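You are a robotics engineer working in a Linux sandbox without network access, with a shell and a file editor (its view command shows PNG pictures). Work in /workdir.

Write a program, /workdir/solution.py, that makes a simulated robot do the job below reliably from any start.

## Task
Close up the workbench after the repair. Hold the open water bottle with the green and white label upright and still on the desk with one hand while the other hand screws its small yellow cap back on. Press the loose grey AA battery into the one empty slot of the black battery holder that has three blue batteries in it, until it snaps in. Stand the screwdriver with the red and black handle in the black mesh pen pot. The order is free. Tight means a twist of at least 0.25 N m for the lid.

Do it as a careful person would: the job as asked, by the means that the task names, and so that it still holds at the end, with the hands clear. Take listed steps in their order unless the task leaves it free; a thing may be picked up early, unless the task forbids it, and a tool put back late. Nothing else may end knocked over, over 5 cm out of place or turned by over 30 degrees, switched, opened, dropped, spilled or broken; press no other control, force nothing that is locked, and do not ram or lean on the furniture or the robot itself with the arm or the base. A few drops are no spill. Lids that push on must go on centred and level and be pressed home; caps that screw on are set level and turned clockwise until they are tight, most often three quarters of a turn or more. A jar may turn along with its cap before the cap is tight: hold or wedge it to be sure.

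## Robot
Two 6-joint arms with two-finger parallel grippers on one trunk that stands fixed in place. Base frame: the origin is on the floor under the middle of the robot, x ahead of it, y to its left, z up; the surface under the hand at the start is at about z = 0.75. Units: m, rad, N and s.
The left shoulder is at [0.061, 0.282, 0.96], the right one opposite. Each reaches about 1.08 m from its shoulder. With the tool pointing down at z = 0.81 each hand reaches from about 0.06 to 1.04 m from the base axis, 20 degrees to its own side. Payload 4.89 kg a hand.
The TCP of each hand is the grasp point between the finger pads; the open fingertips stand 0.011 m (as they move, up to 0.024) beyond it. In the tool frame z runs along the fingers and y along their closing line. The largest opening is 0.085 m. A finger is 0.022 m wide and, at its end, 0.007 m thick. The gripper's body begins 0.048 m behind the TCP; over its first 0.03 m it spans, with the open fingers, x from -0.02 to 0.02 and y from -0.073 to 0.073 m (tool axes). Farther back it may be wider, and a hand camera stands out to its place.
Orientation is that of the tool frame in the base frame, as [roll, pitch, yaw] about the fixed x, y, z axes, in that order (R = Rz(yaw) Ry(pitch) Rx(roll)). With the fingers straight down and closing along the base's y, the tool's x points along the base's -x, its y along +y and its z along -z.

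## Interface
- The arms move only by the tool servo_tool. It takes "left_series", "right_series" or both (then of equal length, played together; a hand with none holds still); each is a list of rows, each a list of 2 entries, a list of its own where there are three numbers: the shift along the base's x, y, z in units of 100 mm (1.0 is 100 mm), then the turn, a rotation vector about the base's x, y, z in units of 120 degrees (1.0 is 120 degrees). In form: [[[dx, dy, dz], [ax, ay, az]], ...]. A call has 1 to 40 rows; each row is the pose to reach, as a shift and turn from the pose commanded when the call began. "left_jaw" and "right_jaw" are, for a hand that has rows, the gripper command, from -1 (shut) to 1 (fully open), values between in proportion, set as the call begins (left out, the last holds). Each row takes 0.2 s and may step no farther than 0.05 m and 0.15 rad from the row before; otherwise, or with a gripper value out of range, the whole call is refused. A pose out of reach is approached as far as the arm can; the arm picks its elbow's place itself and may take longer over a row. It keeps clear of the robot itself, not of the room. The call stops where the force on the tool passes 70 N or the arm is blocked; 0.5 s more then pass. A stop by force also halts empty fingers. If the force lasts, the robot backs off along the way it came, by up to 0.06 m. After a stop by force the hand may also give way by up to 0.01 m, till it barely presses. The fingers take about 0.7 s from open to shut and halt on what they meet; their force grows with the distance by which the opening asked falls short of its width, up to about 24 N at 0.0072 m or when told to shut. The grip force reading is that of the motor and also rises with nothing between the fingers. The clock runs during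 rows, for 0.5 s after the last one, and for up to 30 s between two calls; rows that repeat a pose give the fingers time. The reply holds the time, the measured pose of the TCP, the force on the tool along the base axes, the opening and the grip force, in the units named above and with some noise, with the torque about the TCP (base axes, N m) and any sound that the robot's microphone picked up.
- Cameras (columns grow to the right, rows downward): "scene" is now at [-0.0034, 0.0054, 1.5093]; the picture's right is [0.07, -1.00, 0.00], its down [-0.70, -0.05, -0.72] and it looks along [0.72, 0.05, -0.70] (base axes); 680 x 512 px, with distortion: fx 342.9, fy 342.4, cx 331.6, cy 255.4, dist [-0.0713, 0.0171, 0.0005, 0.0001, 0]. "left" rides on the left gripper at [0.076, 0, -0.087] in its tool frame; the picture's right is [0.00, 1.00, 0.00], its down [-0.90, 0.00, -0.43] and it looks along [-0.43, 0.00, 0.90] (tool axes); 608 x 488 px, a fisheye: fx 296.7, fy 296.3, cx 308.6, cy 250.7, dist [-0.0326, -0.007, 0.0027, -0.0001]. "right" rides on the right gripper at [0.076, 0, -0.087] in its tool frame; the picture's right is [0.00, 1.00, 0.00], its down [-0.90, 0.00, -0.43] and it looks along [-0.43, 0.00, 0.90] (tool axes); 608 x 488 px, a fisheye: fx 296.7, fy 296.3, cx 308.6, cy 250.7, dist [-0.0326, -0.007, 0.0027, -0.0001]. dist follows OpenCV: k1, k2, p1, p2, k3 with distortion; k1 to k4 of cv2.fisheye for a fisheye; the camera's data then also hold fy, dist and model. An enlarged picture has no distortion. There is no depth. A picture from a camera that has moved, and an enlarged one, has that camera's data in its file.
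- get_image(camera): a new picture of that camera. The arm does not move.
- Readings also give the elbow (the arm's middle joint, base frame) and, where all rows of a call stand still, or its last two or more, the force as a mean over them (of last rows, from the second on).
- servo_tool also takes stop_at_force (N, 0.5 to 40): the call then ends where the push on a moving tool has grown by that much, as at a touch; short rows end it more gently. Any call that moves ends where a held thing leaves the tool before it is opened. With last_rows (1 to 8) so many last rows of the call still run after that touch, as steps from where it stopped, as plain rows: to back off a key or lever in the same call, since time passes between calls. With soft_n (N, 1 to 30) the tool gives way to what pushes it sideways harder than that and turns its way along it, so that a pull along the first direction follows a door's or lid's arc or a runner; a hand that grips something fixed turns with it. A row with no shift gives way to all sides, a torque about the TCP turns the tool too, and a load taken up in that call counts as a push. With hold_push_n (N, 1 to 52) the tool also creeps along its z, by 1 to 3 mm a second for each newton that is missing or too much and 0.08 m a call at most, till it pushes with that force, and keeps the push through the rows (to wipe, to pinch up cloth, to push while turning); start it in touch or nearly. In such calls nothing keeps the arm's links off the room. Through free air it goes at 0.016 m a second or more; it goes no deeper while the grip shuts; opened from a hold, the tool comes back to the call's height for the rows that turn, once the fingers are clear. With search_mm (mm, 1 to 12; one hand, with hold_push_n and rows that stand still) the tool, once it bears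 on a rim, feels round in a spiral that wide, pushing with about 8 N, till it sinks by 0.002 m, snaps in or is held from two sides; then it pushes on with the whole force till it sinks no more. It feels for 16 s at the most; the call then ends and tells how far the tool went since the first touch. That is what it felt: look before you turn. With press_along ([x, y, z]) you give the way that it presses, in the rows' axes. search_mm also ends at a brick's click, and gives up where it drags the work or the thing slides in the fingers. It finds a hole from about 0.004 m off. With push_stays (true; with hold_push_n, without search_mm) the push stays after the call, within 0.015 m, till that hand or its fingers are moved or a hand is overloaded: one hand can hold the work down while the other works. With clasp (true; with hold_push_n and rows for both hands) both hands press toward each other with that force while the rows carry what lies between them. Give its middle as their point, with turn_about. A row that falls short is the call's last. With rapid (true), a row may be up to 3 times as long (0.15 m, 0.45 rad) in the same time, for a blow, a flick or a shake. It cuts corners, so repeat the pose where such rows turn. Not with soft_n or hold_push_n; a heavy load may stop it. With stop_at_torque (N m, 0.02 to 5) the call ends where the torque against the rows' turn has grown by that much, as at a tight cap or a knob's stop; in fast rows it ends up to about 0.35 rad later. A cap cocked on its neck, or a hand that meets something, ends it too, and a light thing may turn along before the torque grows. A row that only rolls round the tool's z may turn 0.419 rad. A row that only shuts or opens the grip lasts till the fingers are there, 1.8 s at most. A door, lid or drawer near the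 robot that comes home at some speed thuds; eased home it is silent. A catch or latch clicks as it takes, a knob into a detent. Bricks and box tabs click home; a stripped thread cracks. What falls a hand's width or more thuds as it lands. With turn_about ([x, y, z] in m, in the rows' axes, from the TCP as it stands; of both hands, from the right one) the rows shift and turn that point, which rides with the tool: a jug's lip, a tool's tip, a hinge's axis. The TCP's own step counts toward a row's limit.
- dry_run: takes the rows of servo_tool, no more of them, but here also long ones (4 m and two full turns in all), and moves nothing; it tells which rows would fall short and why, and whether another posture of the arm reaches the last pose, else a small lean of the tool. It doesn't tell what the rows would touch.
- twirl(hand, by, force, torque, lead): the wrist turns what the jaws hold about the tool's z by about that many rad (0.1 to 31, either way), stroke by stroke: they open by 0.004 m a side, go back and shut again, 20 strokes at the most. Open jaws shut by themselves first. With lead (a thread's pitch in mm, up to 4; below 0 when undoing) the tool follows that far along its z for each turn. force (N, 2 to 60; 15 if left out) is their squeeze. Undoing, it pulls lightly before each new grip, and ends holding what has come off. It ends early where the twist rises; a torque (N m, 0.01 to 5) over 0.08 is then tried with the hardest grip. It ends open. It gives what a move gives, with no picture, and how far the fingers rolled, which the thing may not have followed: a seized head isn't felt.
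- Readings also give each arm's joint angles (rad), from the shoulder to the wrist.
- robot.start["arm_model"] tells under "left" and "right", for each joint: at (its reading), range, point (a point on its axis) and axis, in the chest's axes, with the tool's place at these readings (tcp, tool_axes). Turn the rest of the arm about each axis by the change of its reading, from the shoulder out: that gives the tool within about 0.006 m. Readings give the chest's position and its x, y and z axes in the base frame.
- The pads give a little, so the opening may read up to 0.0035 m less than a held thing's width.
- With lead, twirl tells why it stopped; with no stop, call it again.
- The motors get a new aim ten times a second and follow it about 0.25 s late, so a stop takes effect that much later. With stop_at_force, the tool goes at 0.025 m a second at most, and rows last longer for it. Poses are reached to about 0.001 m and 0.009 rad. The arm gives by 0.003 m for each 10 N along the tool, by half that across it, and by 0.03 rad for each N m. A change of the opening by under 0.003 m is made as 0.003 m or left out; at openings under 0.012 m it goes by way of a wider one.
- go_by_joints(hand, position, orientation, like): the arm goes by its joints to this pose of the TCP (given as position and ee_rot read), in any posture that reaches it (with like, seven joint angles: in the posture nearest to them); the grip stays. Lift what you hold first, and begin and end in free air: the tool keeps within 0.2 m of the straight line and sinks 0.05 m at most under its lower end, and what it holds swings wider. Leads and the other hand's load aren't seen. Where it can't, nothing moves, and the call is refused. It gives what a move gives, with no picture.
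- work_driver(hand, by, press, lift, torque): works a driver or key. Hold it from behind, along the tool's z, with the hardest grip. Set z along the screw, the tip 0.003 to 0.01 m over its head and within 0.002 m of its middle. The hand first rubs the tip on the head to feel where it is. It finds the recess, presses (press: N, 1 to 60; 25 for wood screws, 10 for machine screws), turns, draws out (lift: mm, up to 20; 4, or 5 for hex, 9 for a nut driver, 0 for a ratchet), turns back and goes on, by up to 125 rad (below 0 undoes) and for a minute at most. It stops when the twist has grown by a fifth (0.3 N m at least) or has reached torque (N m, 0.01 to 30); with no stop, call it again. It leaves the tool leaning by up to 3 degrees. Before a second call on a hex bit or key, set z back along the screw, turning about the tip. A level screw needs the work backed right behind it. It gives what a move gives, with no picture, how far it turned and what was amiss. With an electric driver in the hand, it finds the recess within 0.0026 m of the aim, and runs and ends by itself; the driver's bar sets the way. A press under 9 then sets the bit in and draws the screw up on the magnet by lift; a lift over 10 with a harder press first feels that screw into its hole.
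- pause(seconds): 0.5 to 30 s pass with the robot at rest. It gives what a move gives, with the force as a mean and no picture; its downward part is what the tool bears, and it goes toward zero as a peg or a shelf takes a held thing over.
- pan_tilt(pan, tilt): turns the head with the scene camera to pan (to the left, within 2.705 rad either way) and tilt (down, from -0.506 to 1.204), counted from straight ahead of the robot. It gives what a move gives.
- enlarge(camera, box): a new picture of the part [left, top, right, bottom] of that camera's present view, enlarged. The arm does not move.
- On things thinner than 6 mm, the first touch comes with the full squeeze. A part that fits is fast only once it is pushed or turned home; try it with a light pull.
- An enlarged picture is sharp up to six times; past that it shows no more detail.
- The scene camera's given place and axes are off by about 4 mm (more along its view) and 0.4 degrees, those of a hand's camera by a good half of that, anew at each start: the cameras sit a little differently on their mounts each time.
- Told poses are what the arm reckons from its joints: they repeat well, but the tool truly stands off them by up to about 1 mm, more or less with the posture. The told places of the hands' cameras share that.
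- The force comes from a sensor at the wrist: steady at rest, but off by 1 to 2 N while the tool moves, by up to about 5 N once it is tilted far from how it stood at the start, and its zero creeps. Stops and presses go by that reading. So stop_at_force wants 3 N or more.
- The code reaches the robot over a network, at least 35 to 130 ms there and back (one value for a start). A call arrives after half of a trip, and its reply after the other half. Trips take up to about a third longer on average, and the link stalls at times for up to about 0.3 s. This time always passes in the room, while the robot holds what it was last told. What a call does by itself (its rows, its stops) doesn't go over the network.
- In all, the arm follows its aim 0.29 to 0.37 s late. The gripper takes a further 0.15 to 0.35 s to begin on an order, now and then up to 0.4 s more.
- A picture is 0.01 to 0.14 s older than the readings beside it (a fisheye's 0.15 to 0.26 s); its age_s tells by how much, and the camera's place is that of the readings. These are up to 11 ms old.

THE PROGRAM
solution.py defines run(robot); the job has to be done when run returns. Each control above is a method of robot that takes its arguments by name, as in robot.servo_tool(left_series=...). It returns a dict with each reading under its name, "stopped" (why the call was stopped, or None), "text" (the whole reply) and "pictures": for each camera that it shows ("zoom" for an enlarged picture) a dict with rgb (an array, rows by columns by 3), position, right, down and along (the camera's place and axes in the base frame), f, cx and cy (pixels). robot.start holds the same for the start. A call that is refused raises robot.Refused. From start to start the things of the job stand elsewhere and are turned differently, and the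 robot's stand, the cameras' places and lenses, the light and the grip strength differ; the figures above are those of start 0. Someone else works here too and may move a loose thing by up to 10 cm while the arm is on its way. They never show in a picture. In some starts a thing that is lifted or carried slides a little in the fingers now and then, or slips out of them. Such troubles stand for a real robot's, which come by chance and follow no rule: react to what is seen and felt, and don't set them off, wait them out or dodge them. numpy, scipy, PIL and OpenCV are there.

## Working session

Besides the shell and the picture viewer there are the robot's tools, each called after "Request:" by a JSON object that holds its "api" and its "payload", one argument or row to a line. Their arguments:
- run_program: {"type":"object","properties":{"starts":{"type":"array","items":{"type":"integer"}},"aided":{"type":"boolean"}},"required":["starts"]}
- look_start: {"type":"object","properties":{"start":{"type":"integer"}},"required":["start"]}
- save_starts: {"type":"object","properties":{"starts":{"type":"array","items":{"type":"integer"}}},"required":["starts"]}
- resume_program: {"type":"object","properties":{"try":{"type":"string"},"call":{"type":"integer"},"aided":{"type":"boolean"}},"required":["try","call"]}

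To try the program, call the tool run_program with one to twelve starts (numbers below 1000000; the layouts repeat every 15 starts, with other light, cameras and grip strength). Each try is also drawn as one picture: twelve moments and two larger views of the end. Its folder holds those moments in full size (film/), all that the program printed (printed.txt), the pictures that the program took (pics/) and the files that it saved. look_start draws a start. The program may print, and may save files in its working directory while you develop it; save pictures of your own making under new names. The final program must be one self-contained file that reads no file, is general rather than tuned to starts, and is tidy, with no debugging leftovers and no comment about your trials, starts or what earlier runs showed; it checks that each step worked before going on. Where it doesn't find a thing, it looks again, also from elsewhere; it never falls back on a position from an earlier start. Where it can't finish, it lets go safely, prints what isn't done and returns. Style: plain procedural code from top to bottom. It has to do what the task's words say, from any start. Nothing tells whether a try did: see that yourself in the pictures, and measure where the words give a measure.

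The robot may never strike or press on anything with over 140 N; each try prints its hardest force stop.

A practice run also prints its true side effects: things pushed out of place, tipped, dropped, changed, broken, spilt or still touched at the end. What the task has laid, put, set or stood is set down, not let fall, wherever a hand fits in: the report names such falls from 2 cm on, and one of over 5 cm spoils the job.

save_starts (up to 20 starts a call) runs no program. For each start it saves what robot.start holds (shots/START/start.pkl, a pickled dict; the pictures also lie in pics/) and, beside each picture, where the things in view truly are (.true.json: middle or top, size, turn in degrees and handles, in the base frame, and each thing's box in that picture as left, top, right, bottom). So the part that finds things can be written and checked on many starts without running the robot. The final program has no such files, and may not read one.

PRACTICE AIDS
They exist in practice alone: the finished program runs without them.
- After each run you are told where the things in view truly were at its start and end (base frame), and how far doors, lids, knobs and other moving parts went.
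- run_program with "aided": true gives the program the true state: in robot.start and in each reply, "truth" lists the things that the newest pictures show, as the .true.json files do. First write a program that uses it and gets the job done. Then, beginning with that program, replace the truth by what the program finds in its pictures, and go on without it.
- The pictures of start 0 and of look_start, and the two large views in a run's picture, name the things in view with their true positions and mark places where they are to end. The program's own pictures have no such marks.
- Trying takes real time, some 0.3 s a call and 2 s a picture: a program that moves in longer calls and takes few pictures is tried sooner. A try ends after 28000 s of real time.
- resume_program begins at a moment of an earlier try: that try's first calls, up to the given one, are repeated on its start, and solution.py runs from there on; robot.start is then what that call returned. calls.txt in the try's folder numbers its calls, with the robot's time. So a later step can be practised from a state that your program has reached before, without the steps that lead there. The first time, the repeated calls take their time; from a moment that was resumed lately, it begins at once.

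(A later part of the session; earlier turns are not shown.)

Request:
{"api": "run_program", "payload": {
  "starts": [157,158,159,160,161,162,163,164,165,166,167,168]
}}

```text
start 157: the program ran to its end; ended at 633 s after 268 calls; force stops 0; side effects: none; picture: runs/055_start157/film.png
truly, at the start (base frame, m): water bottle middle [0.297, 0.179, 0.856], turned 107.0 degrees; spare holder's second slot middle [0.722, 0.322, 0.76], turned 122.0 degrees; cross-head screwdriver middle [0.28, -0.195, 0.759], turned 0.0 degrees; pen pot middle [0.369, -0.453, 0.799], turned 145.0 degrees; near flywheel middle [0.526, 0.524, 0.9], turned to -0.0 degrees (shut 0.0, open 360.0); far flywheel middle [0.631, 0.524, 0.902], turned to -0.0 degrees (shut 0.0, open 360.0); launcher turret middle [0.578, 0.633, 0.974], turned to 0.0 degrees (shut 0.0, open 30.0); target box middle [0.583, -0.17, 0.851], turned -90.0 degrees; jumper wire middle [0.515, 0.441, 0.83]; jumper wire middle [0.507, 0.457, 0.833]; jumper wire middle [0.529, 0.498, 0.81]; sensor lead middle [0.586, 0.414, 0.78]; sensor lead middle [0.584, 0.414, 0.78]; sensor lead middle [0.582, 0.414, 0.78]; sensor lead middle [0.579, 0.414, 0.779]; jumper wire middle [0.546, 0.339, 0.762]
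truly, at the end (base frame, m): water bottle middle [0.297, 0.179, 0.856], turned 107.0 degrees; spare holder's second slot middle [0.722, 0.322, 0.76], turned 122.0 degrees; cross-head screwdriver middle [0.368, -0.449, 0.816], turned 91.0 degrees; pen pot middle [0.369, -0.453, 0.799], turned 145.0 degrees; near flywheel middle [0.526, 0.524, 0.9], turned to -0.0 degrees (shut 0.0, open 360.0); launcher turret middle [0.578, 0.633, 0.974], turned to 0.0 degrees (shut 0.0, open 30.0); far flywheel middle [0.631, 0.524, 0.902], turned to -0.0 degrees (shut 0.0, open 360.0); jumper wire middle [0.507, 0.457, 0.833]; jumper wire middle [0.515, 0.441, 0.83]; jumper wire middle [0.529, 0.498, 0.81]; lid middle [0.297, 0.179, 0.96], turned 32.0 degrees; jumper wire middle [0.492, 0.45, 0.776]; usb plug middle [0.503, 0.441, 0.767], turned -90.0 degrees; jumper wire middle [0.484, 0.451, 0.763]; test button middle [0.516, -0.385, 0.771], slid to -0.0 (shut 0.0, open 0.002); jumper wire middle [0.486, 0.481, 0.758]
truly, parts that move: near flywheel turns from 0 (shut) to 360 (open) degrees: -0 at the start, -0 to -0 on the way, -0 at the end; far flywheel turns from 0 (shut) to 360 (open) degrees: -0 at the start, -0 to -0 on the way, -0 at the end; launcher turret turns from 0 (shut) to 30 (open) degrees: 0 at the start, 0 to 0 on the way, 0 at the end; test button slides from 0 (shut) to 2 (open) mm: -0 at the start, -0 to -0 on the way, -0 at the end; tape measure hook slides from 0 (shut) to 58 (open) mm: -0 at the start, -0 to -0 on the way, -0 at the end; tape measure lock slides from 0 (shut) to 8 (open) mm: 0 at the start, 0 to 0 on the way, 0 at the end; tester needle turns from 0 (shut) to 84 (open) degrees: 0 at the start, 0 to 0 on the way, 0 at the end
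The cap went 2.8 mm down its thread and took a twist of 0.34 N m.
The battery snapped in and lies level with the others.
The screwdriver stands in the pot.

start 158: the program ran to its end; ended at 539 s after 233 calls; force stops 0; side effects: none; picture: runs/055_start158/film.png
truly, at the start (base frame, m): water bottle middle [0.476, -0.056, 0.856], turned 179.0 degrees; spare holder's second slot middle [0.772, 0.322, 0.76], turned 122.0 degrees; cross-head screwdriver middle [0.277, -0.225, 0.759], turned 120.0 degrees; pen pot middle [0.285, -0.492, 0.799], turned -74.0 degrees; target box middle [0.633, -0.17, 0.851], turned -90.0 degrees; test button middle [0.566, -0.385, 0.771], slid to -0.0 (shut 0.0, open 0.002); battery tester middle [0.575, -0.385, 0.767], turned -90.0 degrees; rechargeable AA battery middle [0.56, -0.48, 0.761], turned 0.0 degrees; adapter cord middle [0.505, 0.184, 0.752]; rechargeable AA battery middle [0.56, -0.5, 0.761], turned 0.0 degrees; hot glue stick middle [0.618, 0.261, 0.763], turned -16.0 degrees; hot glue stick middle [0.621, 0.273, 0.763], turned -16.0 degrees; AA battery middle [0.42, 0.18, 0.757], turned -90.0 degrees; jumper wire middle [0.565, 0.441, 0.83]; hot glue stick middle [0.624, 0.285, 0.763], turned -16.0 degrees; AA battery middle [0.56, -0.52, 0.761], turned 0.0 degrees
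truly, at the end (base frame, m): water bottle middle [0.474, -0.056, 0.856], turned -176.0 degrees; spare holder's second slot middle [0.772, 0.322, 0.76], turned 122.0 degrees; cross-head screwdriver middle [0.291, -0.491, 0.816], turned 67.0 degrees; pen pot middle [0.285, -0.492, 0.799], turned -74.0 degrees; near flywheel middle [0.576, 0.524, 0.9], turned to -0.0 degrees (shut 0.0, open 360.0); launcher turret middle [0.628, 0.633, 0.974], turned to 0.0 degrees (shut 0.0, open 30.0); jumper wire middle [0.557, 0.457, 0.833]; jumper wire middle [0.565, 0.441, 0.83]; far flywheel middle [0.681, 0.524, 0.902], turned to -0.0 degrees (shut 0.0, open 360.0); jumper wire middle [0.579, 0.498, 0.81]; jumper wire middle [0.542, 0.45, 0.776]; jumper wire middle [0.534, 0.451, 0.763]; usb plug middle [0.553, 0.441, 0.767], turned -90.0 degrees; jumper wire middle [0.536, 0.481, 0.758]; test button middle [0.566, -0.385, 0.771], slid to -0.0 (shut 0.0, open 0.002); rechargeable AA battery middle [0.56, -0.48, 0.761], turned 0.0 degrees
truly, parts that move: test button slides from 0 (shut) to 2 (open) mm: -0 at the start, -0 to -0 on the way, -0 at the end; near flywheel turns from 0 (shut) to 360 (open) degrees: -0 at the start, -0 to -0 on the way, -0 at the end; launcher turret turns from 0 (shut) to 30 (open) degrees: 0 at the start, 0 to 0 on the way, 0 at the end; far flywheel turns from 0 (shut) to 360 (open) degrees: -0 at the start, -0 to -0 on the way, -0 at the end; tape measure lock slides from 0 (shut) to 8 (open) mm: 0 at the start, 0 to 0 on the way, 0 at the end; tape measure hook slides from 0 (shut) to 58 (open) mm: -0 at the start, -0 to -0 on the way, -0 at the end
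The cap went 3.1 mm down its thread and took a twist of 0.36 N m.
The battery snapped in and lies level with the others.
The screwdriver stands in the pot.

start 159: the program ran to its end; ended at 868 s after 389 calls; force stops 0; side effects: none; picture: runs/055_start159/film.png
truly, at the start (base frame, m): water bottle middle [0.268, 0.252, 0.856], turned -155.0 degrees; spare holder's second slot middle [0.722, 0.323, 0.76], turned 122.0 degrees; cross-head screwdriver middle [0.289, -0.17, 0.759], turned 48.0 degrees; pen pot middle [0.34, -0.497, 0.799], turned 169.0 degrees; target box middle [0.583, -0.17, 0.851], turned -90.0 degrees; near flywheel middle [0.525, 0.524, 0.9], turned to -0.0 degrees (shut 0.0, open 360.0); jumper wire middle [0.515, 0.441, 0.83]; jumper wire middle [0.507, 0.457, 0.833]; far flywheel middle [0.63, 0.525, 0.902], turned to -0.0 degrees (shut 0.0, open 360.0); hot glue stick middle [0.568, 0.262, 0.763], turned -16.0 degrees; hot glue stick middle [0.571, 0.273, 0.763], turned -16.0 degrees; hot glue stick middle [0.574, 0.285, 0.763], turned -16.0 degrees; 9 volt adapter middle [0.522, -0.005, 0.776], turned -90.0 degrees; jumper wire middle [0.546, 0.34, 0.762]; opened glue stick pack middle [0.575, 0.299, 0.76], turned -106.0 degrees; adapter cord middle [0.455, 0.184, 0.752]
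truly, at the end (base frame, m): water bottle middle [0.268, 0.252, 0.856], turned -155.0 degrees; spare holder's second slot middle [0.722, 0.323, 0.76], turned 122.0 degrees; cross-head screwdriver middle [0.355, -0.481, 0.825], turned 29.0 degrees; pen pot middle [0.34, -0.497, 0.799], turned 169.0 degrees; near flywheel middle [0.525, 0.524, 0.9], turned to -0.0 degrees (shut 0.0, open 360.0); launcher turret middle [0.578, 0.633, 0.974], turned to 0.0 degrees (shut 0.0, open 30.0); far flywheel middle [0.63, 0.525, 0.902], turned to -0.0 degrees (shut 0.0, open 360.0); jumper wire middle [0.507, 0.457, 0.833]; lid middle [0.268, 0.252, 0.96], turned 51.0 degrees; jumper wire middle [0.515, 0.441, 0.83]; jumper wire middle [0.529, 0.498, 0.81]; jumper wire middle [0.492, 0.45, 0.776]; usb plug middle [0.503, 0.441, 0.767], turned -90.0 degrees; jumper wire middle [0.484, 0.451, 0.763]; test button middle [0.516, -0.385, 0.771], slid to -0.0 (shut 0.0, open 0.002); rechargeable AA battery middle [0.51, -0.48, 0.761], turned 0.0 degrees
truly, parts that move: near flywheel turns from 0 (shut) to 360 (open) degrees: -0 at the start, -0 to -0 on the way, -0 at the end; far flywheel turns from 0 (shut) to 360 (open) degrees: -0 at the start, -0 to -0 on the way, -0 at the end; launcher turret turns from 0 (shut) to 30 (open) degrees: 0 at the start, 0 to 0 on the way, 0 at the end; test button slides from 0 (shut) to 2 (open) mm: -0 at the start, -0 to -0 on the way, -0 at the end; tester needle turns from 0 (shut) to 84 (open) degrees: 0 at the start, 0 to 0 on the way, 0 at the end; tape measure hook slides from 0 (shut) to 58 (open) mm: -0 at the start, -0 to -0 on the way, -0 at the end; tape measure lock slides from 0 (shut) to 8 (open) mm: 0 at the start, 0 to 0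 on the way, 0 at the end
The cap went 2.6 mm down its thread and took a twist of 0.35 N m.
Could not yet fit the battery: the left hand was stopped: stopped in row 5 (left hand): the held thing left the tool; the commanded pose is now the measured one.
The screwdriver stands in the pot.
Could not yet fit the battery: the left hand was stopped: stopped in row 21 (left hand): the held thing left the tool; the commanded pose is now the measured one.
The battery snapped in and lies level with the others.

start 160: the program ran to its end; ended at 520 s after 250 calls; force stops 0; side effects: none; picture: runs/055_start160/film.png
truly, at the start (base frame, m): water bottle middle [0.456, 0.016, 0.856], turned -28.0 degrees; spare holder's second slot middle [0.822, 0.322, 0.76], turned 122.0 degrees; cross-head screwdriver middle [0.497, -0.344, 0.759], turned -119.0 degrees; pen pot middle [0.504, -0.142, 0.799], turned 4.0 degrees; target box middle [0.683, -0.17, 0.851], turned -90.0 degrees; near flywheel middle [0.626, 0.524, 0.9], turned to -0.0 degrees (shut 0.0, open 360.0); jumper wire middle [0.615, 0.441, 0.83]; jumper wire middle [0.607, 0.457, 0.833]; lid middle [0.41, -0.06, 0.756], turned -90.0 degrees; 9 volt adapter middle [0.622, -0.005, 0.776], turned -90.0 degrees; AA battery middle [0.47, 0.18, 0.757], turned -90.0 degrees; adapter cord middle [0.555, 0.184, 0.752]; test button middle [0.616, -0.385, 0.771], slid to -0.0 (shut 0.0, open 0.002); battery tester middle [0.625, -0.385, 0.767], turned -90.0 degrees; hot glue stick middle [0.668, 0.261, 0.763], turned -16.0 degrees; jumper wire middle [0.646, 0.339, 0.762]
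truly, at the end (base frame, m): water bottle middle [0.456, 0.015, 0.856], turned -29.0 degrees; spare holder's second slot middle [0.821, 0.322, 0.76], turned 122.0 degrees; cross-head screwdriver middle [0.507, -0.141, 0.816], turned 33.0 degrees; pen pot middle [0.504, -0.142, 0.799], turned 4.0 degrees; near flywheel middle [0.626, 0.524, 0.9], turned to -0.0 degrees (shut 0.0, open 360.0); launcher turret middle [0.678, 0.633, 0.974], turned to 0.0 degrees (shut 0.0, open 30.0); jumper wire middle [0.607, 0.457, 0.833]; jumper wire middle [0.615, 0.441, 0.83]; far flywheel middle [0.731, 0.524, 0.902], turned to -0.0 degrees (shut 0.0, open 360.0); jumper wire middle [0.629, 0.498, 0.81]; jumper wire middle [0.592, 0.45, 0.776]; jumper wire middle [0.584, 0.451, 0.763]; usb plug middle [0.603, 0.441, 0.767], turned -90.0 degrees; jumper wire middle [0.586, 0.481, 0.758]; jumper wire middle [0.579, 0.565, 0.766]; barrel plug middle [0.582, 0.39, 0.758], turned -178.0 degrees
truly, parts that move: near flywheel turns from 0 (shut) to 360 (open) degrees: -0 at the start, -0 to -0 on the way, -0 at the end; test button slides from 0 (shut) to 2 (open) mm: -0 at the start, -0 to -0 on the way, -0 at the end; launcher turret turns from 0 (shut) to 30 (open) degrees: 0 at the start, 0 to 0 on the way, 0 at the end; far flywheel turns from 0 (shut) to 360 (open) degrees: -0 at the start, -0 to -0 on the way, -0 at the end; tester needle turns from 0 (shut) to 84 (open) degrees: 0 at the start, 0 to 0 on the way, 0 at the end; tape measure hook slides from 0 (shut) to 58 (open) mm: -0 at the start, -0 to -0 on the way, -0 at the end; tape measure lock slides from 0 (shut) to 8 (open) mm: 0 at the start, 0 to 0 on the way, 0 at the end
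The cap went 2.9 mm down its thread and took a twist of 0.35 N m.
The battery snapped in and lies level with the others.
The screwdriver stands in the pot.

start 161: the program ran to its end; ended at 545 s after 249 calls; force stops 0; side effects: none; picture: runs/055_start161/film.png
truly, at the start (base frame, m): water bottle middle [0.441, -0.094, 0.856], turned 85.0 degrees; cross-head screwdriver middle [0.433, -0.322, 0.759], turned -45.0 degrees; pen pot middle [0.59, -0.309, 0.799], turned -33.0 degrees; AA battery middle [0.57, 0.23, 0.757], turned -90.0 degrees; adapter cord middle [0.655, 0.234, 0.752]; jumper wire middle [0.715, 0.491, 0.83]; jumper wire middle [0.707, 0.507, 0.833]; hot glue stick middle [0.768, 0.311, 0.763], turned -16.0 degrees; hot glue stick middle [0.771, 0.323, 0.763], turned -16.0 degrees; hot glue stick middle [0.774, 0.335, 0.763], turned -16.0 degrees; jumper wire middle [0.746, 0.389, 0.762]; barrel plug middle [0.682, 0.44, 0.758], turned -178.0 degrees; near flywheel middle [0.726, 0.574, 0.9], turned to -0.0 degrees (shut 0.0, open 360.0); opened glue stick pack middle [0.775, 0.349, 0.76], turned -106.0 degrees; 9 volt adapter middle [0.722, 0.045, 0.776], turned -90.0 degrees; lid middle [0.51, -0.01, 0.756], turned -90.0 degrees
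truly, at the end (base frame, m): water bottle middle [0.442, -0.094, 0.856], turned 85.0 degrees; cross-head screwdriver middle [0.593, -0.305, 0.815], turned 86.0 degrees; pen pot middle [0.59, -0.309, 0.799], turned -33.0 degrees; near flywheel middle [0.726, 0.574, 0.9], turned to -0.0 degrees (shut 0.0, open 360.0); lid middle [0.442, -0.094, 0.96], turned 40.0 degrees; jumper wire middle [0.707, 0.507, 0.833]; jumper wire middle [0.715, 0.491, 0.83]; launcher turret middle [0.778, 0.683, 0.974], turned to 0.0 degrees (shut 0.0, open 30.0)
truly, parts that move: near flywheel turns from 0 (shut) to 360 (open) degrees: -0 at the start, -0 to -0 on the way, -0 at the end; test button slides from 0 (shut) to 2 (open) mm: -0 at the start, -0 to -0 on the way, -0 at the end; launcher turret turns from 0 (shut) to 30 (open) degrees: 0 at the start, 0 to 0 on the way, 0 at the end; tester needle turns from 0 (shut) to 84 (open) degrees: 0 at the start, 0 to 0 on the way, 0 at the end; far flywheel turns from 0 (shut) to 360 (open) degrees: -0 at the start, -0 to -0 on the way, -0 at the end; tape measure hook slides from 0 (shut) to 58 (open) mm: -0 at the start, -0 to -0 on the way, -0 at the end
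The cap went 2.8 mm down its thread and took a twist of 0.39 N m.
The battery snapped in and lies level with the others.
The screwdriver stands in the pot.

start 162: the program ran to its end; ended at 534 s after 251 calls; force stops 0; side effects: none; picture: runs/055_start162/film.png
truly, at the start (base frame, m): water bottle middle [0.615, -0.047, 0.856], turned -159.0 degrees; cross-head screwdriver middle [0.425, -0.315, 0.759], turned -76.0 degrees; pen pot middle [0.612, -0.175, 0.799], turned -97.0 degrees; AA battery middle [0.57, 0.23, 0.757], turned -90.0 degrees; adapter cord middle [0.655, 0.234, 0.752]; target box middle [0.783, -0.12, 0.851], turned -90.0 degrees
truly, at the end (base frame, m): water bottle middle [0.615, -0.047, 0.856], turned -158.0 degrees; cross-head screwdriver middle [0.615, -0.172, 0.816], turned 82.0 degrees; pen pot middle [0.612, -0.175, 0.799], turned -97.0 degrees; near flywheel middle [0.726, 0.574, 0.9], turned to -0.0 degrees (shut 0.0, open 360.0); jumper wire middle [0.707, 0.507, 0.833]; jumper wire middle [0.715, 0.491, 0.83]; launcher turret middle [0.778, 0.683, 0.974], turned to 0.0 degrees (shut 0.0, open 30.0)
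truly, parts that move: near flywheel turns from 0 (shut) to 360 (open) degrees: -0 at the start, -0 to -0 on the way, -0 at the end; launcher turret turns from 0 (shut) to 30 (open) degrees: 0 at the start, 0 to 0 on the way, 0 at the end; test button slides from 0 (shut) to 2 (open) mm: -0 at the start, -0 to -0 on the way, -0 at the end; tester needle turns from 0 (shut) to 84 (open) degrees: 0 at the start, 0 to 0 on the way, 0 at the end; far flywheel turns from 0 (shut) to 360 (open) degrees: -0 at the start, -0 to -0 on the way, -0 at the end; tape measure hook slides from 0 (shut) to 58 (open) mm: -0 at the start, -0 to -0 on the way, -0 at the end
The cap went 2.7 mm down its thread and took a twist of 0.36 N m.
The battery snapped in and lies level with the others.
The screwdriver stands in the pot.

start 163: the program ran to its end; ended at 761 s after 347 calls; force stops 0; side effects: none; picture: runs/055_start163/film.png
truly, at the start (base frame, m): water bottle middle [0.395, 0.084, 0.856], turned -179.0 degrees; spare holder's second slot middle [0.722, 0.323, 0.76], turned 122.0 degrees; cross-head screwdriver middle [0.232, -0.237, 0.759], turned 61.0 degrees; pen pot middle [0.317, -0.442, 0.799], turned -137.0 degrees; target box middle [0.583, -0.17, 0.851], turned -90.0 degrees; hot glue stick middle [0.568, 0.262, 0.763], turned -16.0 degrees; hot glue stick middle [0.571, 0.273, 0.763], turned -16.0 degrees; jumper wire middle [0.515, 0.441, 0.83]; hot glue stick middle [0.574, 0.285, 0.763], turned -16.0 degrees; adapter cord middle [0.455, 0.184, 0.752]; jumper wire middle [0.507, 0.457, 0.833]; near flywheel middle [0.525, 0.524, 0.9], turned to -0.0 degrees (shut 0.0, open 360.0); opened glue stick pack middle [0.575, 0.299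, 0.76], turned -106.0 degrees; 9 volt adapter middle [0.522, -0.005, 0.776], turned -90.0 degrees; jumper wire middle [0.546, 0.34, 0.762]; glue gun middle [0.625, 0.095, 0.771], turned -78.0 degrees
truly, at the end (base frame, m): water bottle middle [0.394, 0.084, 0.856], turned 178.0 degrees; spare holder's second slot middle [0.721, 0.322, 0.76], turned 122.0 degrees; cross-head screwdriver middle [0.314, -0.438, 0.816], turned 91.0 degrees; pen pot middle [0.317, -0.442, 0.799], turned -137.0 degrees; near flywheel middle [0.525, 0.524, 0.9], turned to -0.0 degrees (shut 0.0, open 360.0); launcher turret middle [0.578, 0.633, 0.974], turned to 0.0 degrees (shut 0.0, open 30.0); far flywheel middle [0.63, 0.525, 0.902], turned to -0.0 degrees (shut 0.0, open 360.0); jumper wire middle [0.507, 0.457, 0.833]; jumper wire middle [0.515, 0.441, 0.83]; jumper wire middle [0.529, 0.498, 0.81]; jumper wire middle [0.492, 0.45, 0.776]; usb plug middle [0.503, 0.441, 0.767], turned -90.0 degrees; jumper wire middle [0.484, 0.451, 0.763]; test button middle [0.516, -0.385, 0.771], slid to -0.0 (shut 0.0, open 0.002); jumper wire middle [0.486, 0.481, 0.758]; rechargeable AA battery middle [0.51, -0.48, 0.761], turned 0.0 degrees
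truly, parts that move: near flywheel turns from 0 (shut) to 360 (open) degrees: -0 at the start, -0 to -0 on the way, -0 at the end; launcher turret turns from 0 (shut) to 30 (open) degrees: 0 at the start, 0 to 0 on the way, 0 at the end; far flywheel turns from 0 (shut) to 360 (open) degrees: -0 at the start, -0 to -0 on the way, -0 at the end; test button slides from 0 (shut) to 2 (open) mm: -0 at the start, -0 to -0 on the way, -0 at the end; tester needle turns from 0 (shut) to 84 (open) degrees: 0 at the start, 0 to 0 on the way, 0 at the end; tape measure hook slides from 0 (shut) to 58 (open) mm: -0 at the start, -0 to -0 on the way, -0 at the end; tape measure lock slides from 0 (shut) to 8 (open) mm: 0 at the start, 0 to 0 on the way, 0 at the end
Could not yet cap the bottle: the left hand was stopped: stopped in row 7 (left hand): the held thing left the tool; the commanded pose is now the measured one.
Could not yet fit the battery: the left hand was stopped: stopped in row 7 (left hand): the held thing left the tool; the commanded pose is now the measured one.
The screwdriver stands in the pot.
The cap went 3.0 mm down its thread and took a twist of 0.34 N m.
The battery snapped in and lies level with the others.

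start 164: the program ran to its end; ended at 509 s after 241 calls; force stops 0; side effects: none; picture: runs/055_start164/film.png
truly, at the start (base frame, m): water bottle middle [0.596, 0.082, 0.856], turned -32.0 degrees; cross-head screwdriver middle [0.445, -0.341, 0.759], turned 67.0 degrees; pen pot middle [0.595, -0.306, 0.799], turned -52.0 degrees; target box middle [0.783, -0.12, 0.851], turned -90.0 degrees; lid middle [0.51, -0.01, 0.756], turned -90.0 degrees; AA battery middle [0.57, 0.23, 0.757], turned -90.0 degrees; test button middle [0.716, -0.335, 0.771], slid to -0.0 (shut 0.0, open 0.002); battery tester middle [0.725, -0.335, 0.767], turned -90.0 degrees
truly, at the end (base frame, m): water bottle middle [0.596, 0.081, 0.856], turned -33.0 degrees; cross-head screwdriver middle [0.6, -0.306, 0.816], turned -38.0 degrees; pen pot middle [0.595, -0.306, 0.799], turned -52.0 degrees; near flywheel middle [0.725, 0.574, 0.9], turned to -0.0 degrees (shut 0.0, open 360.0); jumper wire middle [0.707, 0.507, 0.833]; jumper wire middle [0.715, 0.491, 0.83]; launcher turret middle [0.778, 0.683, 0.974], turned to 0.0 degrees (shut 0.0, open 30.0)
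truly, parts that move: test button slides from 0 (shut) to 2 (open) mm: -0 at the start, -0 to -0 on the way, -0 at the end; near flywheel turns from 0 (shut) to 360 (open) degrees: -0 at the start, -0 to -0 on the way, -0 at the end; launcher turret turns from 0 (shut) to 30 (open) degrees: 0 at the start, 0 to 0 on the way, 0 at the end; tester needle turns from 0 (shut) to 84 (open) degrees: 0 at the start, 0 to 0 on the way, 0 at the end; far flywheel turns from 0 (shut) to 360 (open) degrees: -0 at the start, -0 to -0 on the way, -0 at the end; tape measure hook slides from 0 (shut) to 58 (open) mm: -0 at the start, -0 to -0 on the way, -0 at the end
The cap went 2.8 mm down its thread and took a twist of 0.34 N m.
The battery snapped in and lies level with the others.
The screwdriver stands in the pot.

start 165: the program ran to its end; ended at 604 s after 286 calls; force stops 0; side effects: none; picture: runs/055_start165/film.png
truly, at the start (base frame, m): water bottle middle [0.572, 0.132, 0.856], turned -77.0 degrees; spare holder's second slot middle [0.922, 0.372, 0.76], turned 122.0 degrees; cross-head screwdriver middle [0.52, -0.352, 0.759], turned 107.0 degrees; pen pot middle [0.589, -0.075, 0.799], turned -18.0 degrees; near flywheel middle [0.726, 0.574, 0.9], turned to -0.0 degrees (shut 0.0, open 360.0); lid middle [0.51, -0.01, 0.756], turned -90.0 degrees; jumper wire middle [0.715, 0.491, 0.83]; jumper wire middle [0.707, 0.507, 0.833]; target box middle [0.783, -0.12, 0.851], turned -90.0 degrees; far flywheel middle [0.831, 0.574, 0.902], turned to -0.0 degrees (shut 0.0, open 360.0); launcher turret middle [0.778, 0.683, 0.974], turned to 0.0 degrees (shut 0.0, open 30.0); test button middle [0.716, -0.335, 0.771], slid to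 -0.0 (shut 0.0, open 0.002); barrel plug middle [0.682, 0.44, 0.758], turned -178.0 degrees; jumper wire middle [0.729, 0.548, 0.81]; jumper wire middle [0.692, 0.5, 0.776]; AA battery middle [0.57, 0.23, 0.757], turned -90.0 degrees
truly, at the end (base frame, m): water bottle middle [0.572, 0.131, 0.856], turned -78.0 degrees; spare holder's second slot middle [0.921, 0.372, 0.76], turned 122.0 degrees; cross-head screwdriver middle [0.56, -0.152, 0.815], turned 44.0 degrees; pen pot middle [0.559, -0.156, 0.799], turned -18.0 degrees; near flywheel middle [0.726, 0.574, 0.9], turned to -0.0 degrees (shut 0.0, open 360.0); lid middle [0.572, 0.131, 0.96], turned 70.0 degrees; jumper wire middle [0.707, 0.507, 0.833]; jumper wire middle [0.715, 0.491, 0.83]; launcher turret middle [0.778, 0.683, 0.974], turned to 0.0 degrees (shut 0.0, open 30.0)
truly, parts that move: near flywheel turns from 0 (shut) to 360 (open) degrees: -0 at the start, -0 to -0 on the way, -0 at the end; far flywheel turns from 0 (shut) to 360 (open) degrees: -0 at the start, -0 to -0 on the way, -0 at the end; launcher turret turns from 0 (shut) to 30 (open) degrees: 0 at the start, 0 to 0 on the way, 0 at the end; test button slides from 0 (shut) to 2 (open) mm: -0 at the start, -0 to -0 on the way, -0 at the end; tester needle turns from 0 (shut) to 84 (open) degrees: 0 at the start, 0 to 0 on the way, 0 at the end; tape measure hook slides from 0 (shut) to 58 (open) mm: -0 at the start, -0 to -0 on the way, -0 at the end
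Could not yet cap the bottle: the pot seems to have been moved.
The battery snapped in and lies level with the others.
The screwdriver stands in the pot.
The cap went 2.9 mm down its thread and took a twist of 0.38 N m.

start 166: the program ran to its end; ended at 515 s after 241 calls; force stops 0; side effects: none; picture: runs/055_start166/film.png
truly, at the start (base frame, m): water bottle middle [0.483, -0.114, 0.856], turned -25.0 degrees; cross-head screwdriver middle [0.39, -0.416, 0.759], turned 85.0 degrees; pen pot middle [0.493, -0.257, 0.799], turned 94.0 degrees; test button middle [0.616, -0.435, 0.771], slid to -0.0 (shut 0.0, open 0.002); battery tester middle [0.625, -0.435, 0.767], turned -90.0 degrees; rechargeable AA battery middle [0.61, -0.53, 0.761], turned 0.0 degrees; target box middle [0.683, -0.22, 0.851], turned -90.0 degrees; rechargeable AA battery middle [0.61, -0.55, 0.761], turned 0.0 degrees; AA battery middle [0.61, -0.57, 0.761], turned 0.0 degrees; AA battery middle [0.61, -0.59, 0.761], turned 0.0 degrees; battery tray middle [0.61, -0.58, 0.76], turned -90.0 degrees; AA battery middle [0.47, 0.13, 0.757], turned -90.0 degrees; AA battery middle [0.61, -0.61, 0.761], turned 0.0 degrees; dead battery tub middle [0.71, -0.58, 0.77], turned -90.0 degrees; AA battery middle [0.61, -0.63, 0.761], turned 0.0 degrees; battery charger middle [0.77, -0.435, 0.766], turned -90.0 degrees
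truly, at the end (base frame, m): water bottle middle [0.482, -0.115, 0.856], turned -25.0 degrees; cross-head screwdriver middle [0.494, -0.253, 0.815], turned 90.0 degrees; pen pot middle [0.493, -0.257, 0.799], turned 94.0 degrees; near flywheel middle [0.625, 0.474, 0.9], turned to -0.0 degrees (shut 0.0, open 360.0); launcher turret middle [0.678, 0.583, 0.974], turned to 0.0 degrees (shut 0.0, open 30.0); jumper wire middle [0.607, 0.407, 0.833]; jumper wire middle [0.615, 0.391, 0.83]; far flywheel middle [0.73, 0.475, 0.902], turned to -0.0 degrees (shut 0.0, open 360.0); jumper wire middle [0.629, 0.448, 0.81]; lid middle [0.482, -0.115, 0.96], turned 23.0 degrees; jumper wire middle [0.592, 0.4, 0.776]; jumper wire middle [0.579, 0.515, 0.766]; jumper wire middle [0.584, 0.401, 0.763]; jumper wire middle [0.523, 0.527, 0.746]; jumper wire middle [0.586, 0.431, 0.758]; test button middle [0.616, -0.435, 0.771], slid to -0.0 (shut 0.0, open 0.002)
truly, parts that move: test button slides from 0 (shut) to 2 (open) mm: -0 at the start, -0 to -0 on the way, -0 at the end; near flywheel turns from 0 (shut) to 360 (open) degrees: -0 at the start, -0 to -0 on the way, -0 at the end; launcher turret turns from 0 (shut) to 30 (open) degrees: 0 at the start, 0 to 0 on the way, 0 at the end; far flywheel turns from 0 (shut) to 360 (open) degrees: -0 at the start, -0 to -0 on the way, -0 at the end; tester needle turns from 0 (shut) to 84 (open) degrees: 0 at the start, 0 to 0 on the way, 0 at the end; tape measure hook slides from 0 (shut) to 58 (open) mm: -0 at the start, -0 to -0 on the way, -0 at the end; tape measure lock slides from 0 (shut) to 8 (open) mm: 0 at the start, 0 to 0 on the way, 0 at the end
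The cap went 3.1 mm down its thread and took a twist of 0.35 N m.
The battery snapped in and lies level with the others.
The screwdriver stands in the pot.

start 167: the program ran to its end; ended at 491 s after 222 calls; force stops 0; side effects: none; picture: runs/055_start167/film.png
truly, at the start (base frame, m): water bottle middle [0.578, -0.053, 0.856], turned -10.0 degrees; spare holder's second slot middle [0.922, 0.372, 0.76], turned 122.0 degrees; cross-head screwdriver middle [0.487, -0.337, 0.759], turned -113.0 degrees; pen pot middle [0.608, -0.229, 0.799], turned 9.0 degrees; jumper wire middle [0.715, 0.491, 0.83]; jumper wire middle [0.707, 0.507, 0.833]; near flywheel middle [0.726, 0.574, 0.9], turned to -0.0 degrees (shut 0.0, open 360.0); AA battery middle [0.57, 0.23, 0.757], turned -90.0 degrees; adapter cord middle [0.655, 0.234, 0.752]; hot glue stick middle [0.768, 0.311, 0.763], turned -16.0 degrees; hot glue stick middle [0.771, 0.323, 0.763], turned -16.0 degrees; jumper wire middle [0.746, 0.389, 0.762]; target box middle [0.783, -0.12, 0.851], turned -90.0 degrees; hot glue stick middle [0.774, 0.335, 0.763], turned -16.0 degrees; barrel plug middle [0.682, 0.44, 0.758], turned -178.0 degrees; test button middle [0.716, -0.335, 0.771], slid to -0.0 (shut 0.0, open 0.002)
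truly, at the end (base frame, m): water bottle middle [0.578, -0.053, 0.856], turned -11.0 degrees; spare holder's second slot middle [0.921, 0.372, 0.76], turned 122.0 degrees; cross-head screwdriver middle [0.61, -0.225, 0.816], turned 77.0 degrees; pen pot middle [0.608, -0.229, 0.799], turned 9.0 degrees; near flywheel middle [0.726, 0.574, 0.9], turned to -0.0 degrees (shut 0.0, open 360.0); jumper wire middle [0.707, 0.507, 0.833]; jumper wire middle [0.715, 0.491, 0.83]; launcher turret middle [0.778, 0.683, 0.974], turned to 0.0 degrees (shut 0.0, open 30.0)
truly, parts that move: near flywheel turns from 0 (shut) to 360 (open) degrees: -0 at the start, -0 to -0 on the way, -0 at the end; test button slides from 0 (shut) to 2 (open) mm: -0 at the start, -0 to -0 on the way, -0 at the end; launcher turret turns from 0 (shut) to 30 (open) degrees: 0 at the start, 0 to 0 on the way, 0 at the end; tester needle turns from 0 (shut) to 84 (open) degrees: 0 at the start, 0 to 0 on the way, 0 at the end; far flywheel turns from 0 (shut) to 360 (open) degrees: -0 at the start, -0 to -0 on the way, -0 at the end; tape measure hook slides from 0 (shut) to 58 (open) mm: -0 at the start, -0 to -0 on the way, -0 at the end
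The cap went 2.8 mm down its thread and took a twist of 0.35 N m.
The battery snapped in and lies level with the others.
The screwdriver stands in the pot.

start 168: the program ran to its end; ended at 536 s after 249 calls; force stops 0; side effects: none; picture: runs/055_start168/film.png
truly, at the start (base frame, m): water bottle middle [0.456, -0.107, 0.856], turned -147.0 degrees; spare holder's second slot middle [0.772, 0.372, 0.76], turned 122.0 degrees; cross-head screwdriver middle [0.304, -0.224, 0.759], turned -113.0 degrees; pen pot middle [0.456, -0.355, 0.799], turned 117.0 degrees; target box middle [0.633, -0.12, 0.851], turned -90.0 degrees; glue gun middle [0.675, 0.145, 0.771], turned -78.0 degrees; hot glue stick middle [0.618, 0.311, 0.763], turned -16.0 degrees; hot glue stick middle [0.621, 0.323, 0.763], turned -16.0 degrees; hot glue stick middle [0.624, 0.335, 0.763], turned -16.0 degrees; test button middle [0.566, -0.335, 0.771], slid to -0.0 (shut 0.0, open 0.002); opened glue stick pack middle [0.625, 0.349, 0.76], turned -106.0 degrees; servo lead middle [0.75, 0.321, 0.768]; table tennis ball middle [0.792, 0.128, 0.777], turned -90.0 degrees; adapter cord middle [0.505, 0.234, 0.752]; battery tester middle [0.575, -0.335, 0.767], turned -90.0 degrees; 9 volt adapter middle [0.572, 0.045, 0.776], turned -90.0 degrees
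truly, at the end (base frame, m): water bottle middle [0.456, -0.107, 0.856], turned -146.0 degrees; spare holder's second slot middle [0.772, 0.372, 0.76], turned 122.0 degrees; cross-head screwdriver middle [0.456, -0.351, 0.816], turned 92.0 degrees; pen pot middle [0.456, -0.355, 0.799], turned 117.0 degrees; near flywheel middle [0.576, 0.574, 0.9], turned to -0.0 degrees (shut 0.0, open 360.0); jumper wire middle [0.557, 0.507, 0.833]; launcher turret middle [0.628, 0.683, 0.974], turned to 0.0 degrees (shut 0.0, open 30.0); jumper wire middle [0.565, 0.491, 0.83]; far flywheel middle [0.681, 0.574, 0.902], turned to -0.0 degrees (shut 0.0, open 360.0); jumper wire middle [0.579, 0.548, 0.81]; jumper wire middle [0.542, 0.5, 0.776]; lid middle [0.456, -0.107, 0.96], turned -8.0 degrees; usb plug middle [0.553, 0.491, 0.767], turned -90.0 degrees; jumper wire middle [0.534, 0.501, 0.763]; barrel plug middle [0.532, 0.44, 0.758], turned -178.0 degrees; rechargeable AA battery middle [0.56, -0.45, 0.761], turned 0.0 degrees
truly, parts that move: test button slides from 0 (shut) to 2 (open) mm: -0 at the start, -0 to -0 on the way, -0 at the end; near flywheel turns from 0 (shut) to 360 (open) degrees: -0 at the start, -0 to -0 on the way, -0 at the end; launcher turret turns from 0 (shut) to 30 (open) degrees: 0 at the start, 0 to 0 on the way, 0 at the end; far flywheel turns from 0 (shut) to 360 (open) degrees: -0 at the start, -0 to -0 on the way, -0 at the end; tester needle turns from 0 (shut) to 84 (open) degrees: 0 at the start, 0 to 0 on the way, 0 at the end; tape measure hook slides from 0 (shut) to 58 (open) mm: -0 at the start, -0 to -0 on the way, -0 at the end; tape measure lock slides from 0 (shut) to 8 (open) mm: 0 at the start, 0 to 0 on the way, 0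 at the end
The cap went 2.8 mm down its thread and took a twist of 0.36 N m.
The battery snapped in and lies level with the others.
The screwdriver stands in the pot.
```

View /workdir/runs/055_start159/film.png

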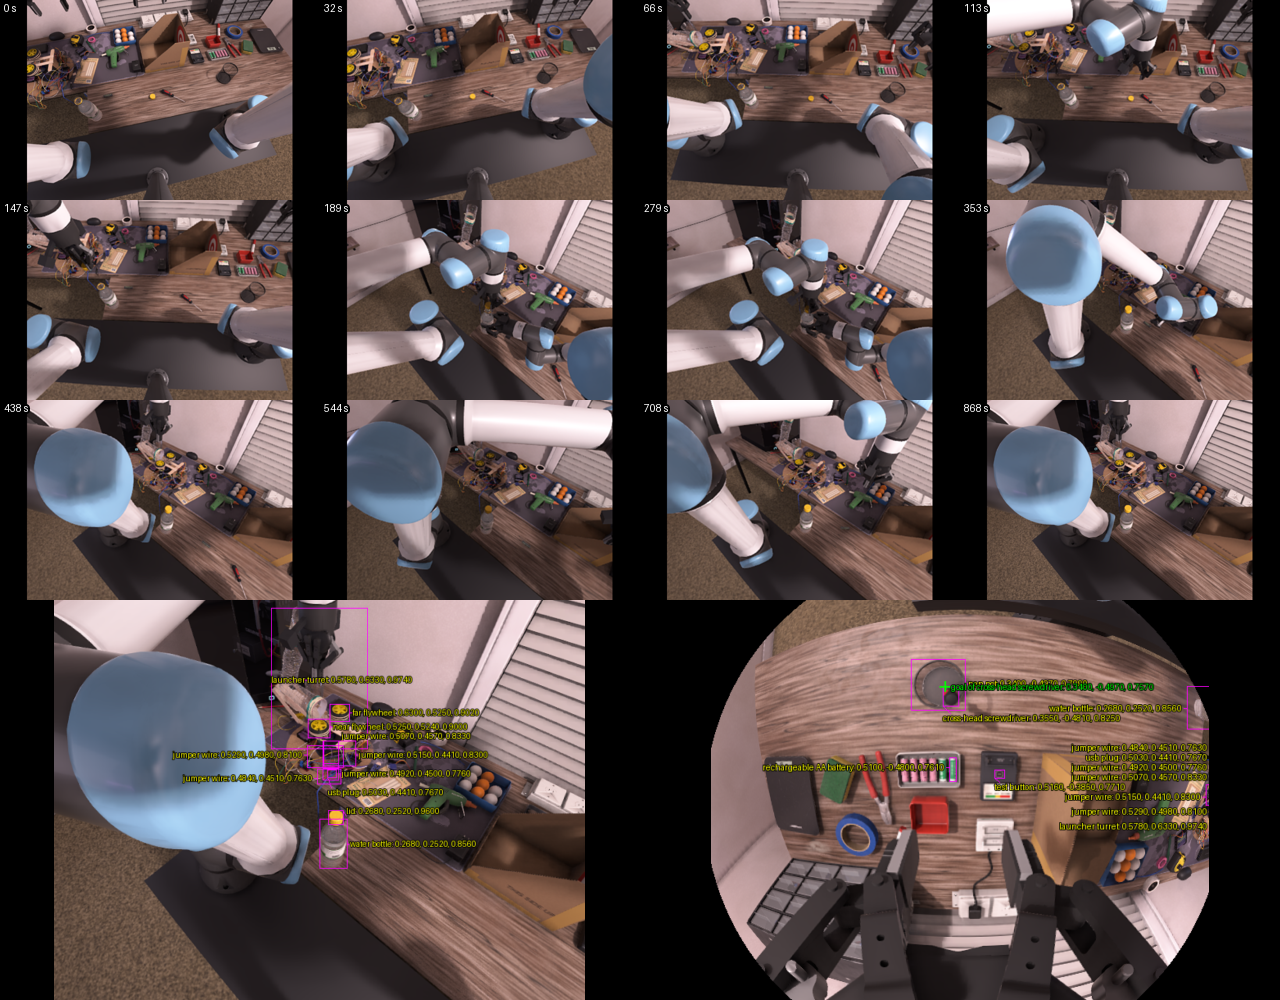

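View /workdir/runs/055_start165/film.png

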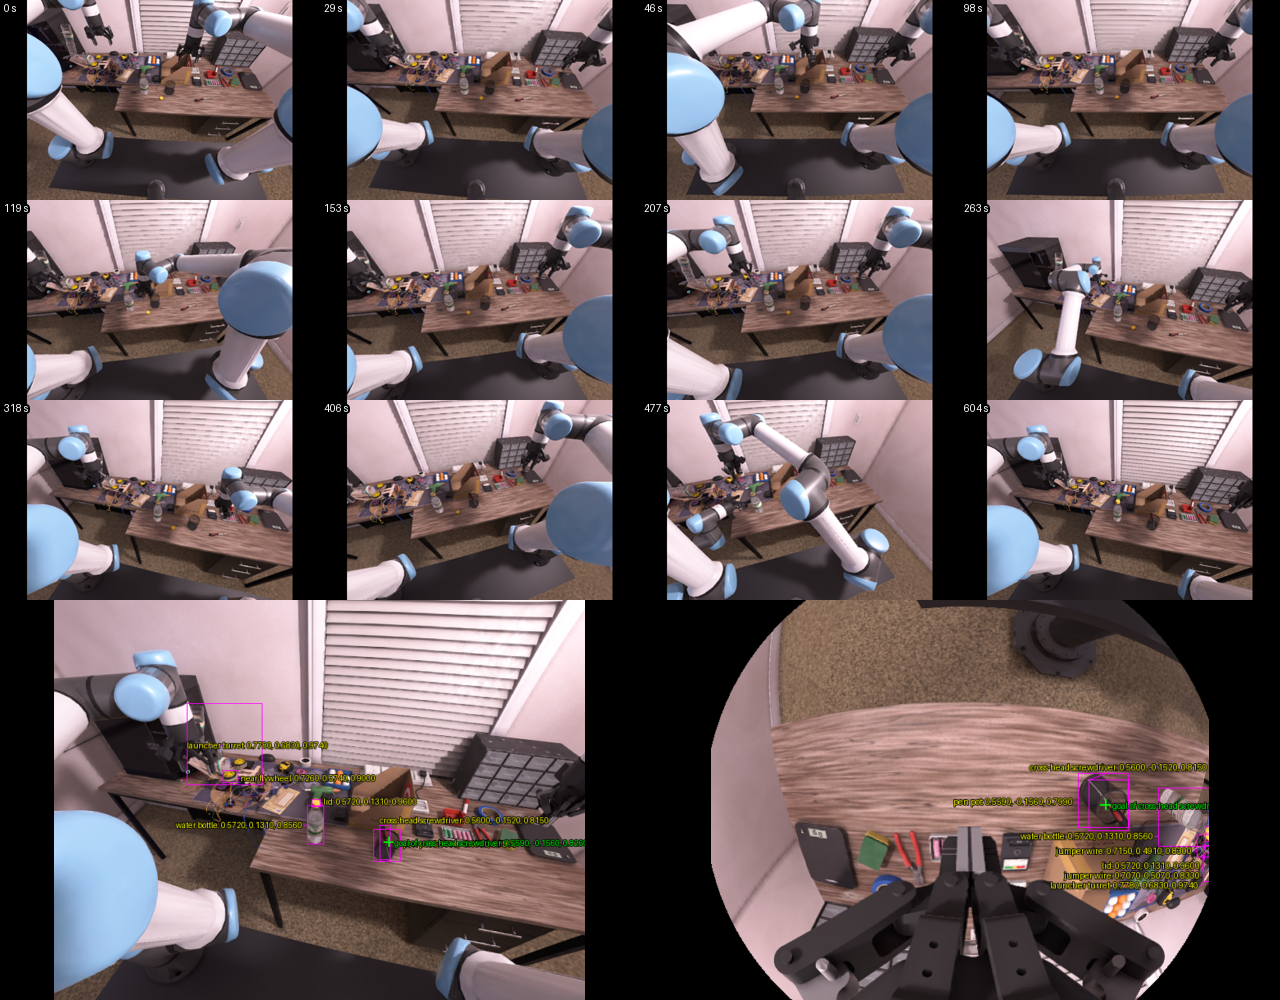

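```bash
cd /workdir; for s in $(seq 157 168); do echo -n "$s: "; tail -1 runs/055_start$s/calls.txt | cut -c1-80; done; sed -i 's/_check(hand, place)/_check(place)/' dev/shadow.py; sed -n 95,103p dev/shadow.py
```

```text
157: 268 633.0 s servo_tool
158: 233 538.9 s servo_tool
159: 389 868.4 s servo_tool
160: 250 520.2 s servo_tool
161: 249 544.6 s servo_tool
162: 251 533.6 s servo_tool
163: 347 760.7 s servo_tool
164: 241 509.1 s servo_tool
165: 286 604.0 s servo_tool
166: 241 514.8 s servo_tool
167: 222 490.7 s servo_tool
168: 249 535.8 s servo_tool
    logged(_name, lambda r, *a: 'DONE cpu %.0f' % time.process_time())
_check = check_neighbours
def check_neighbours(hand, place):
    before = len(LOG)
    try:
        _check(place)
    finally:
        for e in LOG[before:]:
            f = e['finds'][0]; name = f['name']; at = things[name]['at']
```

```bash
cd /workdir; sed -i 's/^def check_neighbours(hand, place):/def check_neighbours(place):/' dev/shadow.py; cat dev/core.py dev/x_end.py > solution.py; python -m py_compile solution.py
```

```text
(no output)
```

Request:
{"api": "resume_program", "payload": {
  "try": "055_start157",
  "call": 268,
  "aided": true
}}

```text
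start 157: the program ran to its end; ended at 645 s after 18 calls; force stops 0; side effects: none; picture: runs/056_start157/film.png
truly, at the start (base frame, m): water bottle middle [0.297, 0.179, 0.856], turned 107.0 degrees; spare holder's second slot middle [0.722, 0.322, 0.76], turned 122.0 degrees; cross-head screwdriver middle [0.28, -0.195, 0.759], turned 0.0 degrees; pen pot middle [0.369, -0.453, 0.799], turned 145.0 degrees; near flywheel middle [0.526, 0.524, 0.9], turned to -0.0 degrees (shut 0.0, open 360.0); far flywheel middle [0.631, 0.524, 0.902], turned to -0.0 degrees (shut 0.0, open 360.0); launcher turret middle [0.578, 0.633, 0.974], turned to 0.0 degrees (shut 0.0, open 30.0); target box middle [0.583, -0.17, 0.851], turned -90.0 degrees; jumper wire middle [0.515, 0.441, 0.83]; jumper wire middle [0.507, 0.457, 0.833]; jumper wire middle [0.529, 0.498, 0.81]; sensor lead middle [0.586, 0.414, 0.78]; sensor lead middle [0.584, 0.414, 0.78]; sensor lead middle [0.582, 0.414, 0.78]; sensor lead middle [0.579, 0.414, 0.779]; jumper wire middle [0.546, 0.339, 0.762]
truly, at the end (base frame, m): water bottle middle [0.297, 0.179, 0.856], turned 107.0 degrees; spare holder's second slot middle [0.722, 0.322, 0.76], turned 122.0 degrees; cross-head screwdriver middle [0.368, -0.449, 0.816], turned 91.0 degrees; pen pot middle [0.369, -0.453, 0.799], turned 145.0 degrees; far flywheel middle [0.631, 0.524, 0.902], turned to -0.0 degrees (shut 0.0, open 360.0); servo lead middle [0.701, 0.273, 0.768]; tape measure hook middle [0.799, 0.326, 0.773], slid to -0.0 (shut 0.0, open 0.058); servo lead middle [0.7, 0.271, 0.768]; AA battery middle [0.734, 0.33, 0.762], turned -58.0 degrees; AA battery middle [0.709, 0.314, 0.762], turned -58.0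 degrees; AA battery middle [0.722, 0.322, 0.762], turned 121.0 degrees; AA battery middle [0.747, 0.338, 0.762], turned 122.0 degrees; tape measure lock middle [0.792, 0.384, 0.773], slid to 0.0 (shut 0.0, open 0.008); near flywheel middle [0.526, 0.524, 0.9], turned to -0.0 degrees (shut 0.0, open 360.0); spare battery holder middle [0.728, 0.326, 0.761], turned -58.0 degrees; tape measure middle [0.826, 0.356, 0.776], turned -104.0 degrees
truly, parts that move: near flywheel turns from 0 (shut) to 360 (open) degrees: -0 at the start, -0 to -0 on the way, -0 at the end; far flywheel turns from 0 (shut) to 360 (open) degrees: -0 at the start, -0 to -0 on the way, -0 at the end; launcher turret turns from 0 (shut) to 30 (open) degrees: 0 at the start, 0 to 0 on the way, 0 at the end; test button slides from 0 (shut) to 2 (open) mm: -0 at the start, -0 to -0 on the way, -0 at the end; tape measure hook slides from 0 (shut) to 58 (open) mm: -0 at the start, -0 to -0 on the way, -0 at the end; tape measure lock slides from 0 (shut) to 8 (open) mm: 0 at the start, 0 to 0 on the way, 0 at the end
lid [0.297, 0.179, 0.96] 32.0 0
AA battery [0.722, 0.322, 0.762] 121.0 3
cross-head screwdriver [0.368, -0.449, 0.816] 91.0 58
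slot [0.722, 0.322, 0.76] bottle [0.297 0.179 0.856]
```

Request:
{"api": "resume_program", "payload": {
  "try": "055_start158",
  "call": 233,
  "aided": true
}}

```text
start 158: the program ran to its end; ended at 551 s after 18 calls; force stops 0; side effects: none; picture: runs/057_start158/film.png
truly, at the start (base frame, m): water bottle middle [0.476, -0.056, 0.856], turned 179.0 degrees; spare holder's second slot middle [0.772, 0.322, 0.76], turned 122.0 degrees; cross-head screwdriver middle [0.277, -0.225, 0.759], turned 120.0 degrees; pen pot middle [0.285, -0.492, 0.799], turned -74.0 degrees; target box middle [0.633, -0.17, 0.851], turned -90.0 degrees; test button middle [0.566, -0.385, 0.771], slid to -0.0 (shut 0.0, open 0.002); battery tester middle [0.575, -0.385, 0.767], turned -90.0 degrees; rechargeable AA battery middle [0.56, -0.48, 0.761], turned 0.0 degrees; adapter cord middle [0.505, 0.184, 0.752]; rechargeable AA battery middle [0.56, -0.5, 0.761], turned 0.0 degrees; hot glue stick middle [0.618, 0.261, 0.763], turned -16.0 degrees; hot glue stick middle [0.621, 0.273, 0.763], turned -16.0 degrees; AA battery middle [0.42, 0.18, 0.757], turned -90.0 degrees; jumper wire middle [0.565, 0.441, 0.83]; hot glue stick middle [0.624, 0.285, 0.763], turned -16.0 degrees; AA battery middle [0.56, -0.52, 0.761], turned 0.0 degrees
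truly, at the end (base frame, m): water bottle middle [0.474, -0.056, 0.856], turned -176.0 degrees; spare holder's second slot middle [0.772, 0.322, 0.76], turned 122.0 degrees; cross-head screwdriver middle [0.291, -0.491, 0.816], turned 67.0 degrees; pen pot middle [0.285, -0.492, 0.799], turned -74.0 degrees; far flywheel middle [0.681, 0.524, 0.902], turned to -0.0 degrees (shut 0.0, open 360.0); servo lead middle [0.751, 0.273, 0.768]; tape measure hook middle [0.849, 0.326, 0.773], slid to -0.0 (shut 0.0, open 0.058); servo lead middle [0.75, 0.271, 0.768]; AA battery middle [0.784, 0.33, 0.762], turned -58.0 degrees; AA battery middle [0.759, 0.314, 0.762], turned -58.0 degrees; AA battery middle [0.772, 0.322, 0.762], turned 122.0 degrees; AA battery middle [0.797, 0.338, 0.762], turned 122.0 degrees; tape measure lock middle [0.842, 0.384, 0.773], slid to 0.0 (shut 0.0, open 0.008); near flywheel middle [0.576, 0.524, 0.9], turned to -0.0 degrees (shut 0.0, open 360.0); spare battery holder middle [0.778, 0.326, 0.761], turned -58.0 degrees; tape measure middle [0.876, 0.356, 0.776], turned -104.0 degrees
truly, parts that move: test button slides from 0 (shut) to 2 (open) mm: -0 at the start, -0 to -0 on the way, -0 at the end; near flywheel turns from 0 (shut) to 360 (open) degrees: -0 at the start, -0 to -0 on the way, -0 at the end; launcher turret turns from 0 (shut) to 30 (open) degrees: 0 at the start, 0 to 0 on the way, 0 at the end; far flywheel turns from 0 (shut) to 360 (open) degrees: -0 at the start, -0 to -0 on the way, -0 at the end; tape measure lock slides from 0 (shut) to 8 (open) mm: 0 at the start, 0 to 0 on the way, 0 at the end; tape measure hook slides from 0 (shut) to 58 (open) mm: -0 at the start, -0 to -0 on the way, -0 at the end
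AA battery [0.772, 0.322, 0.762] 122.0 0
cross-head screwdriver [0.291, -0.491, 0.816] 67.0 59
slot [0.772, 0.322, 0.76] bottle [ 0.474 -0.056  0.856]
```

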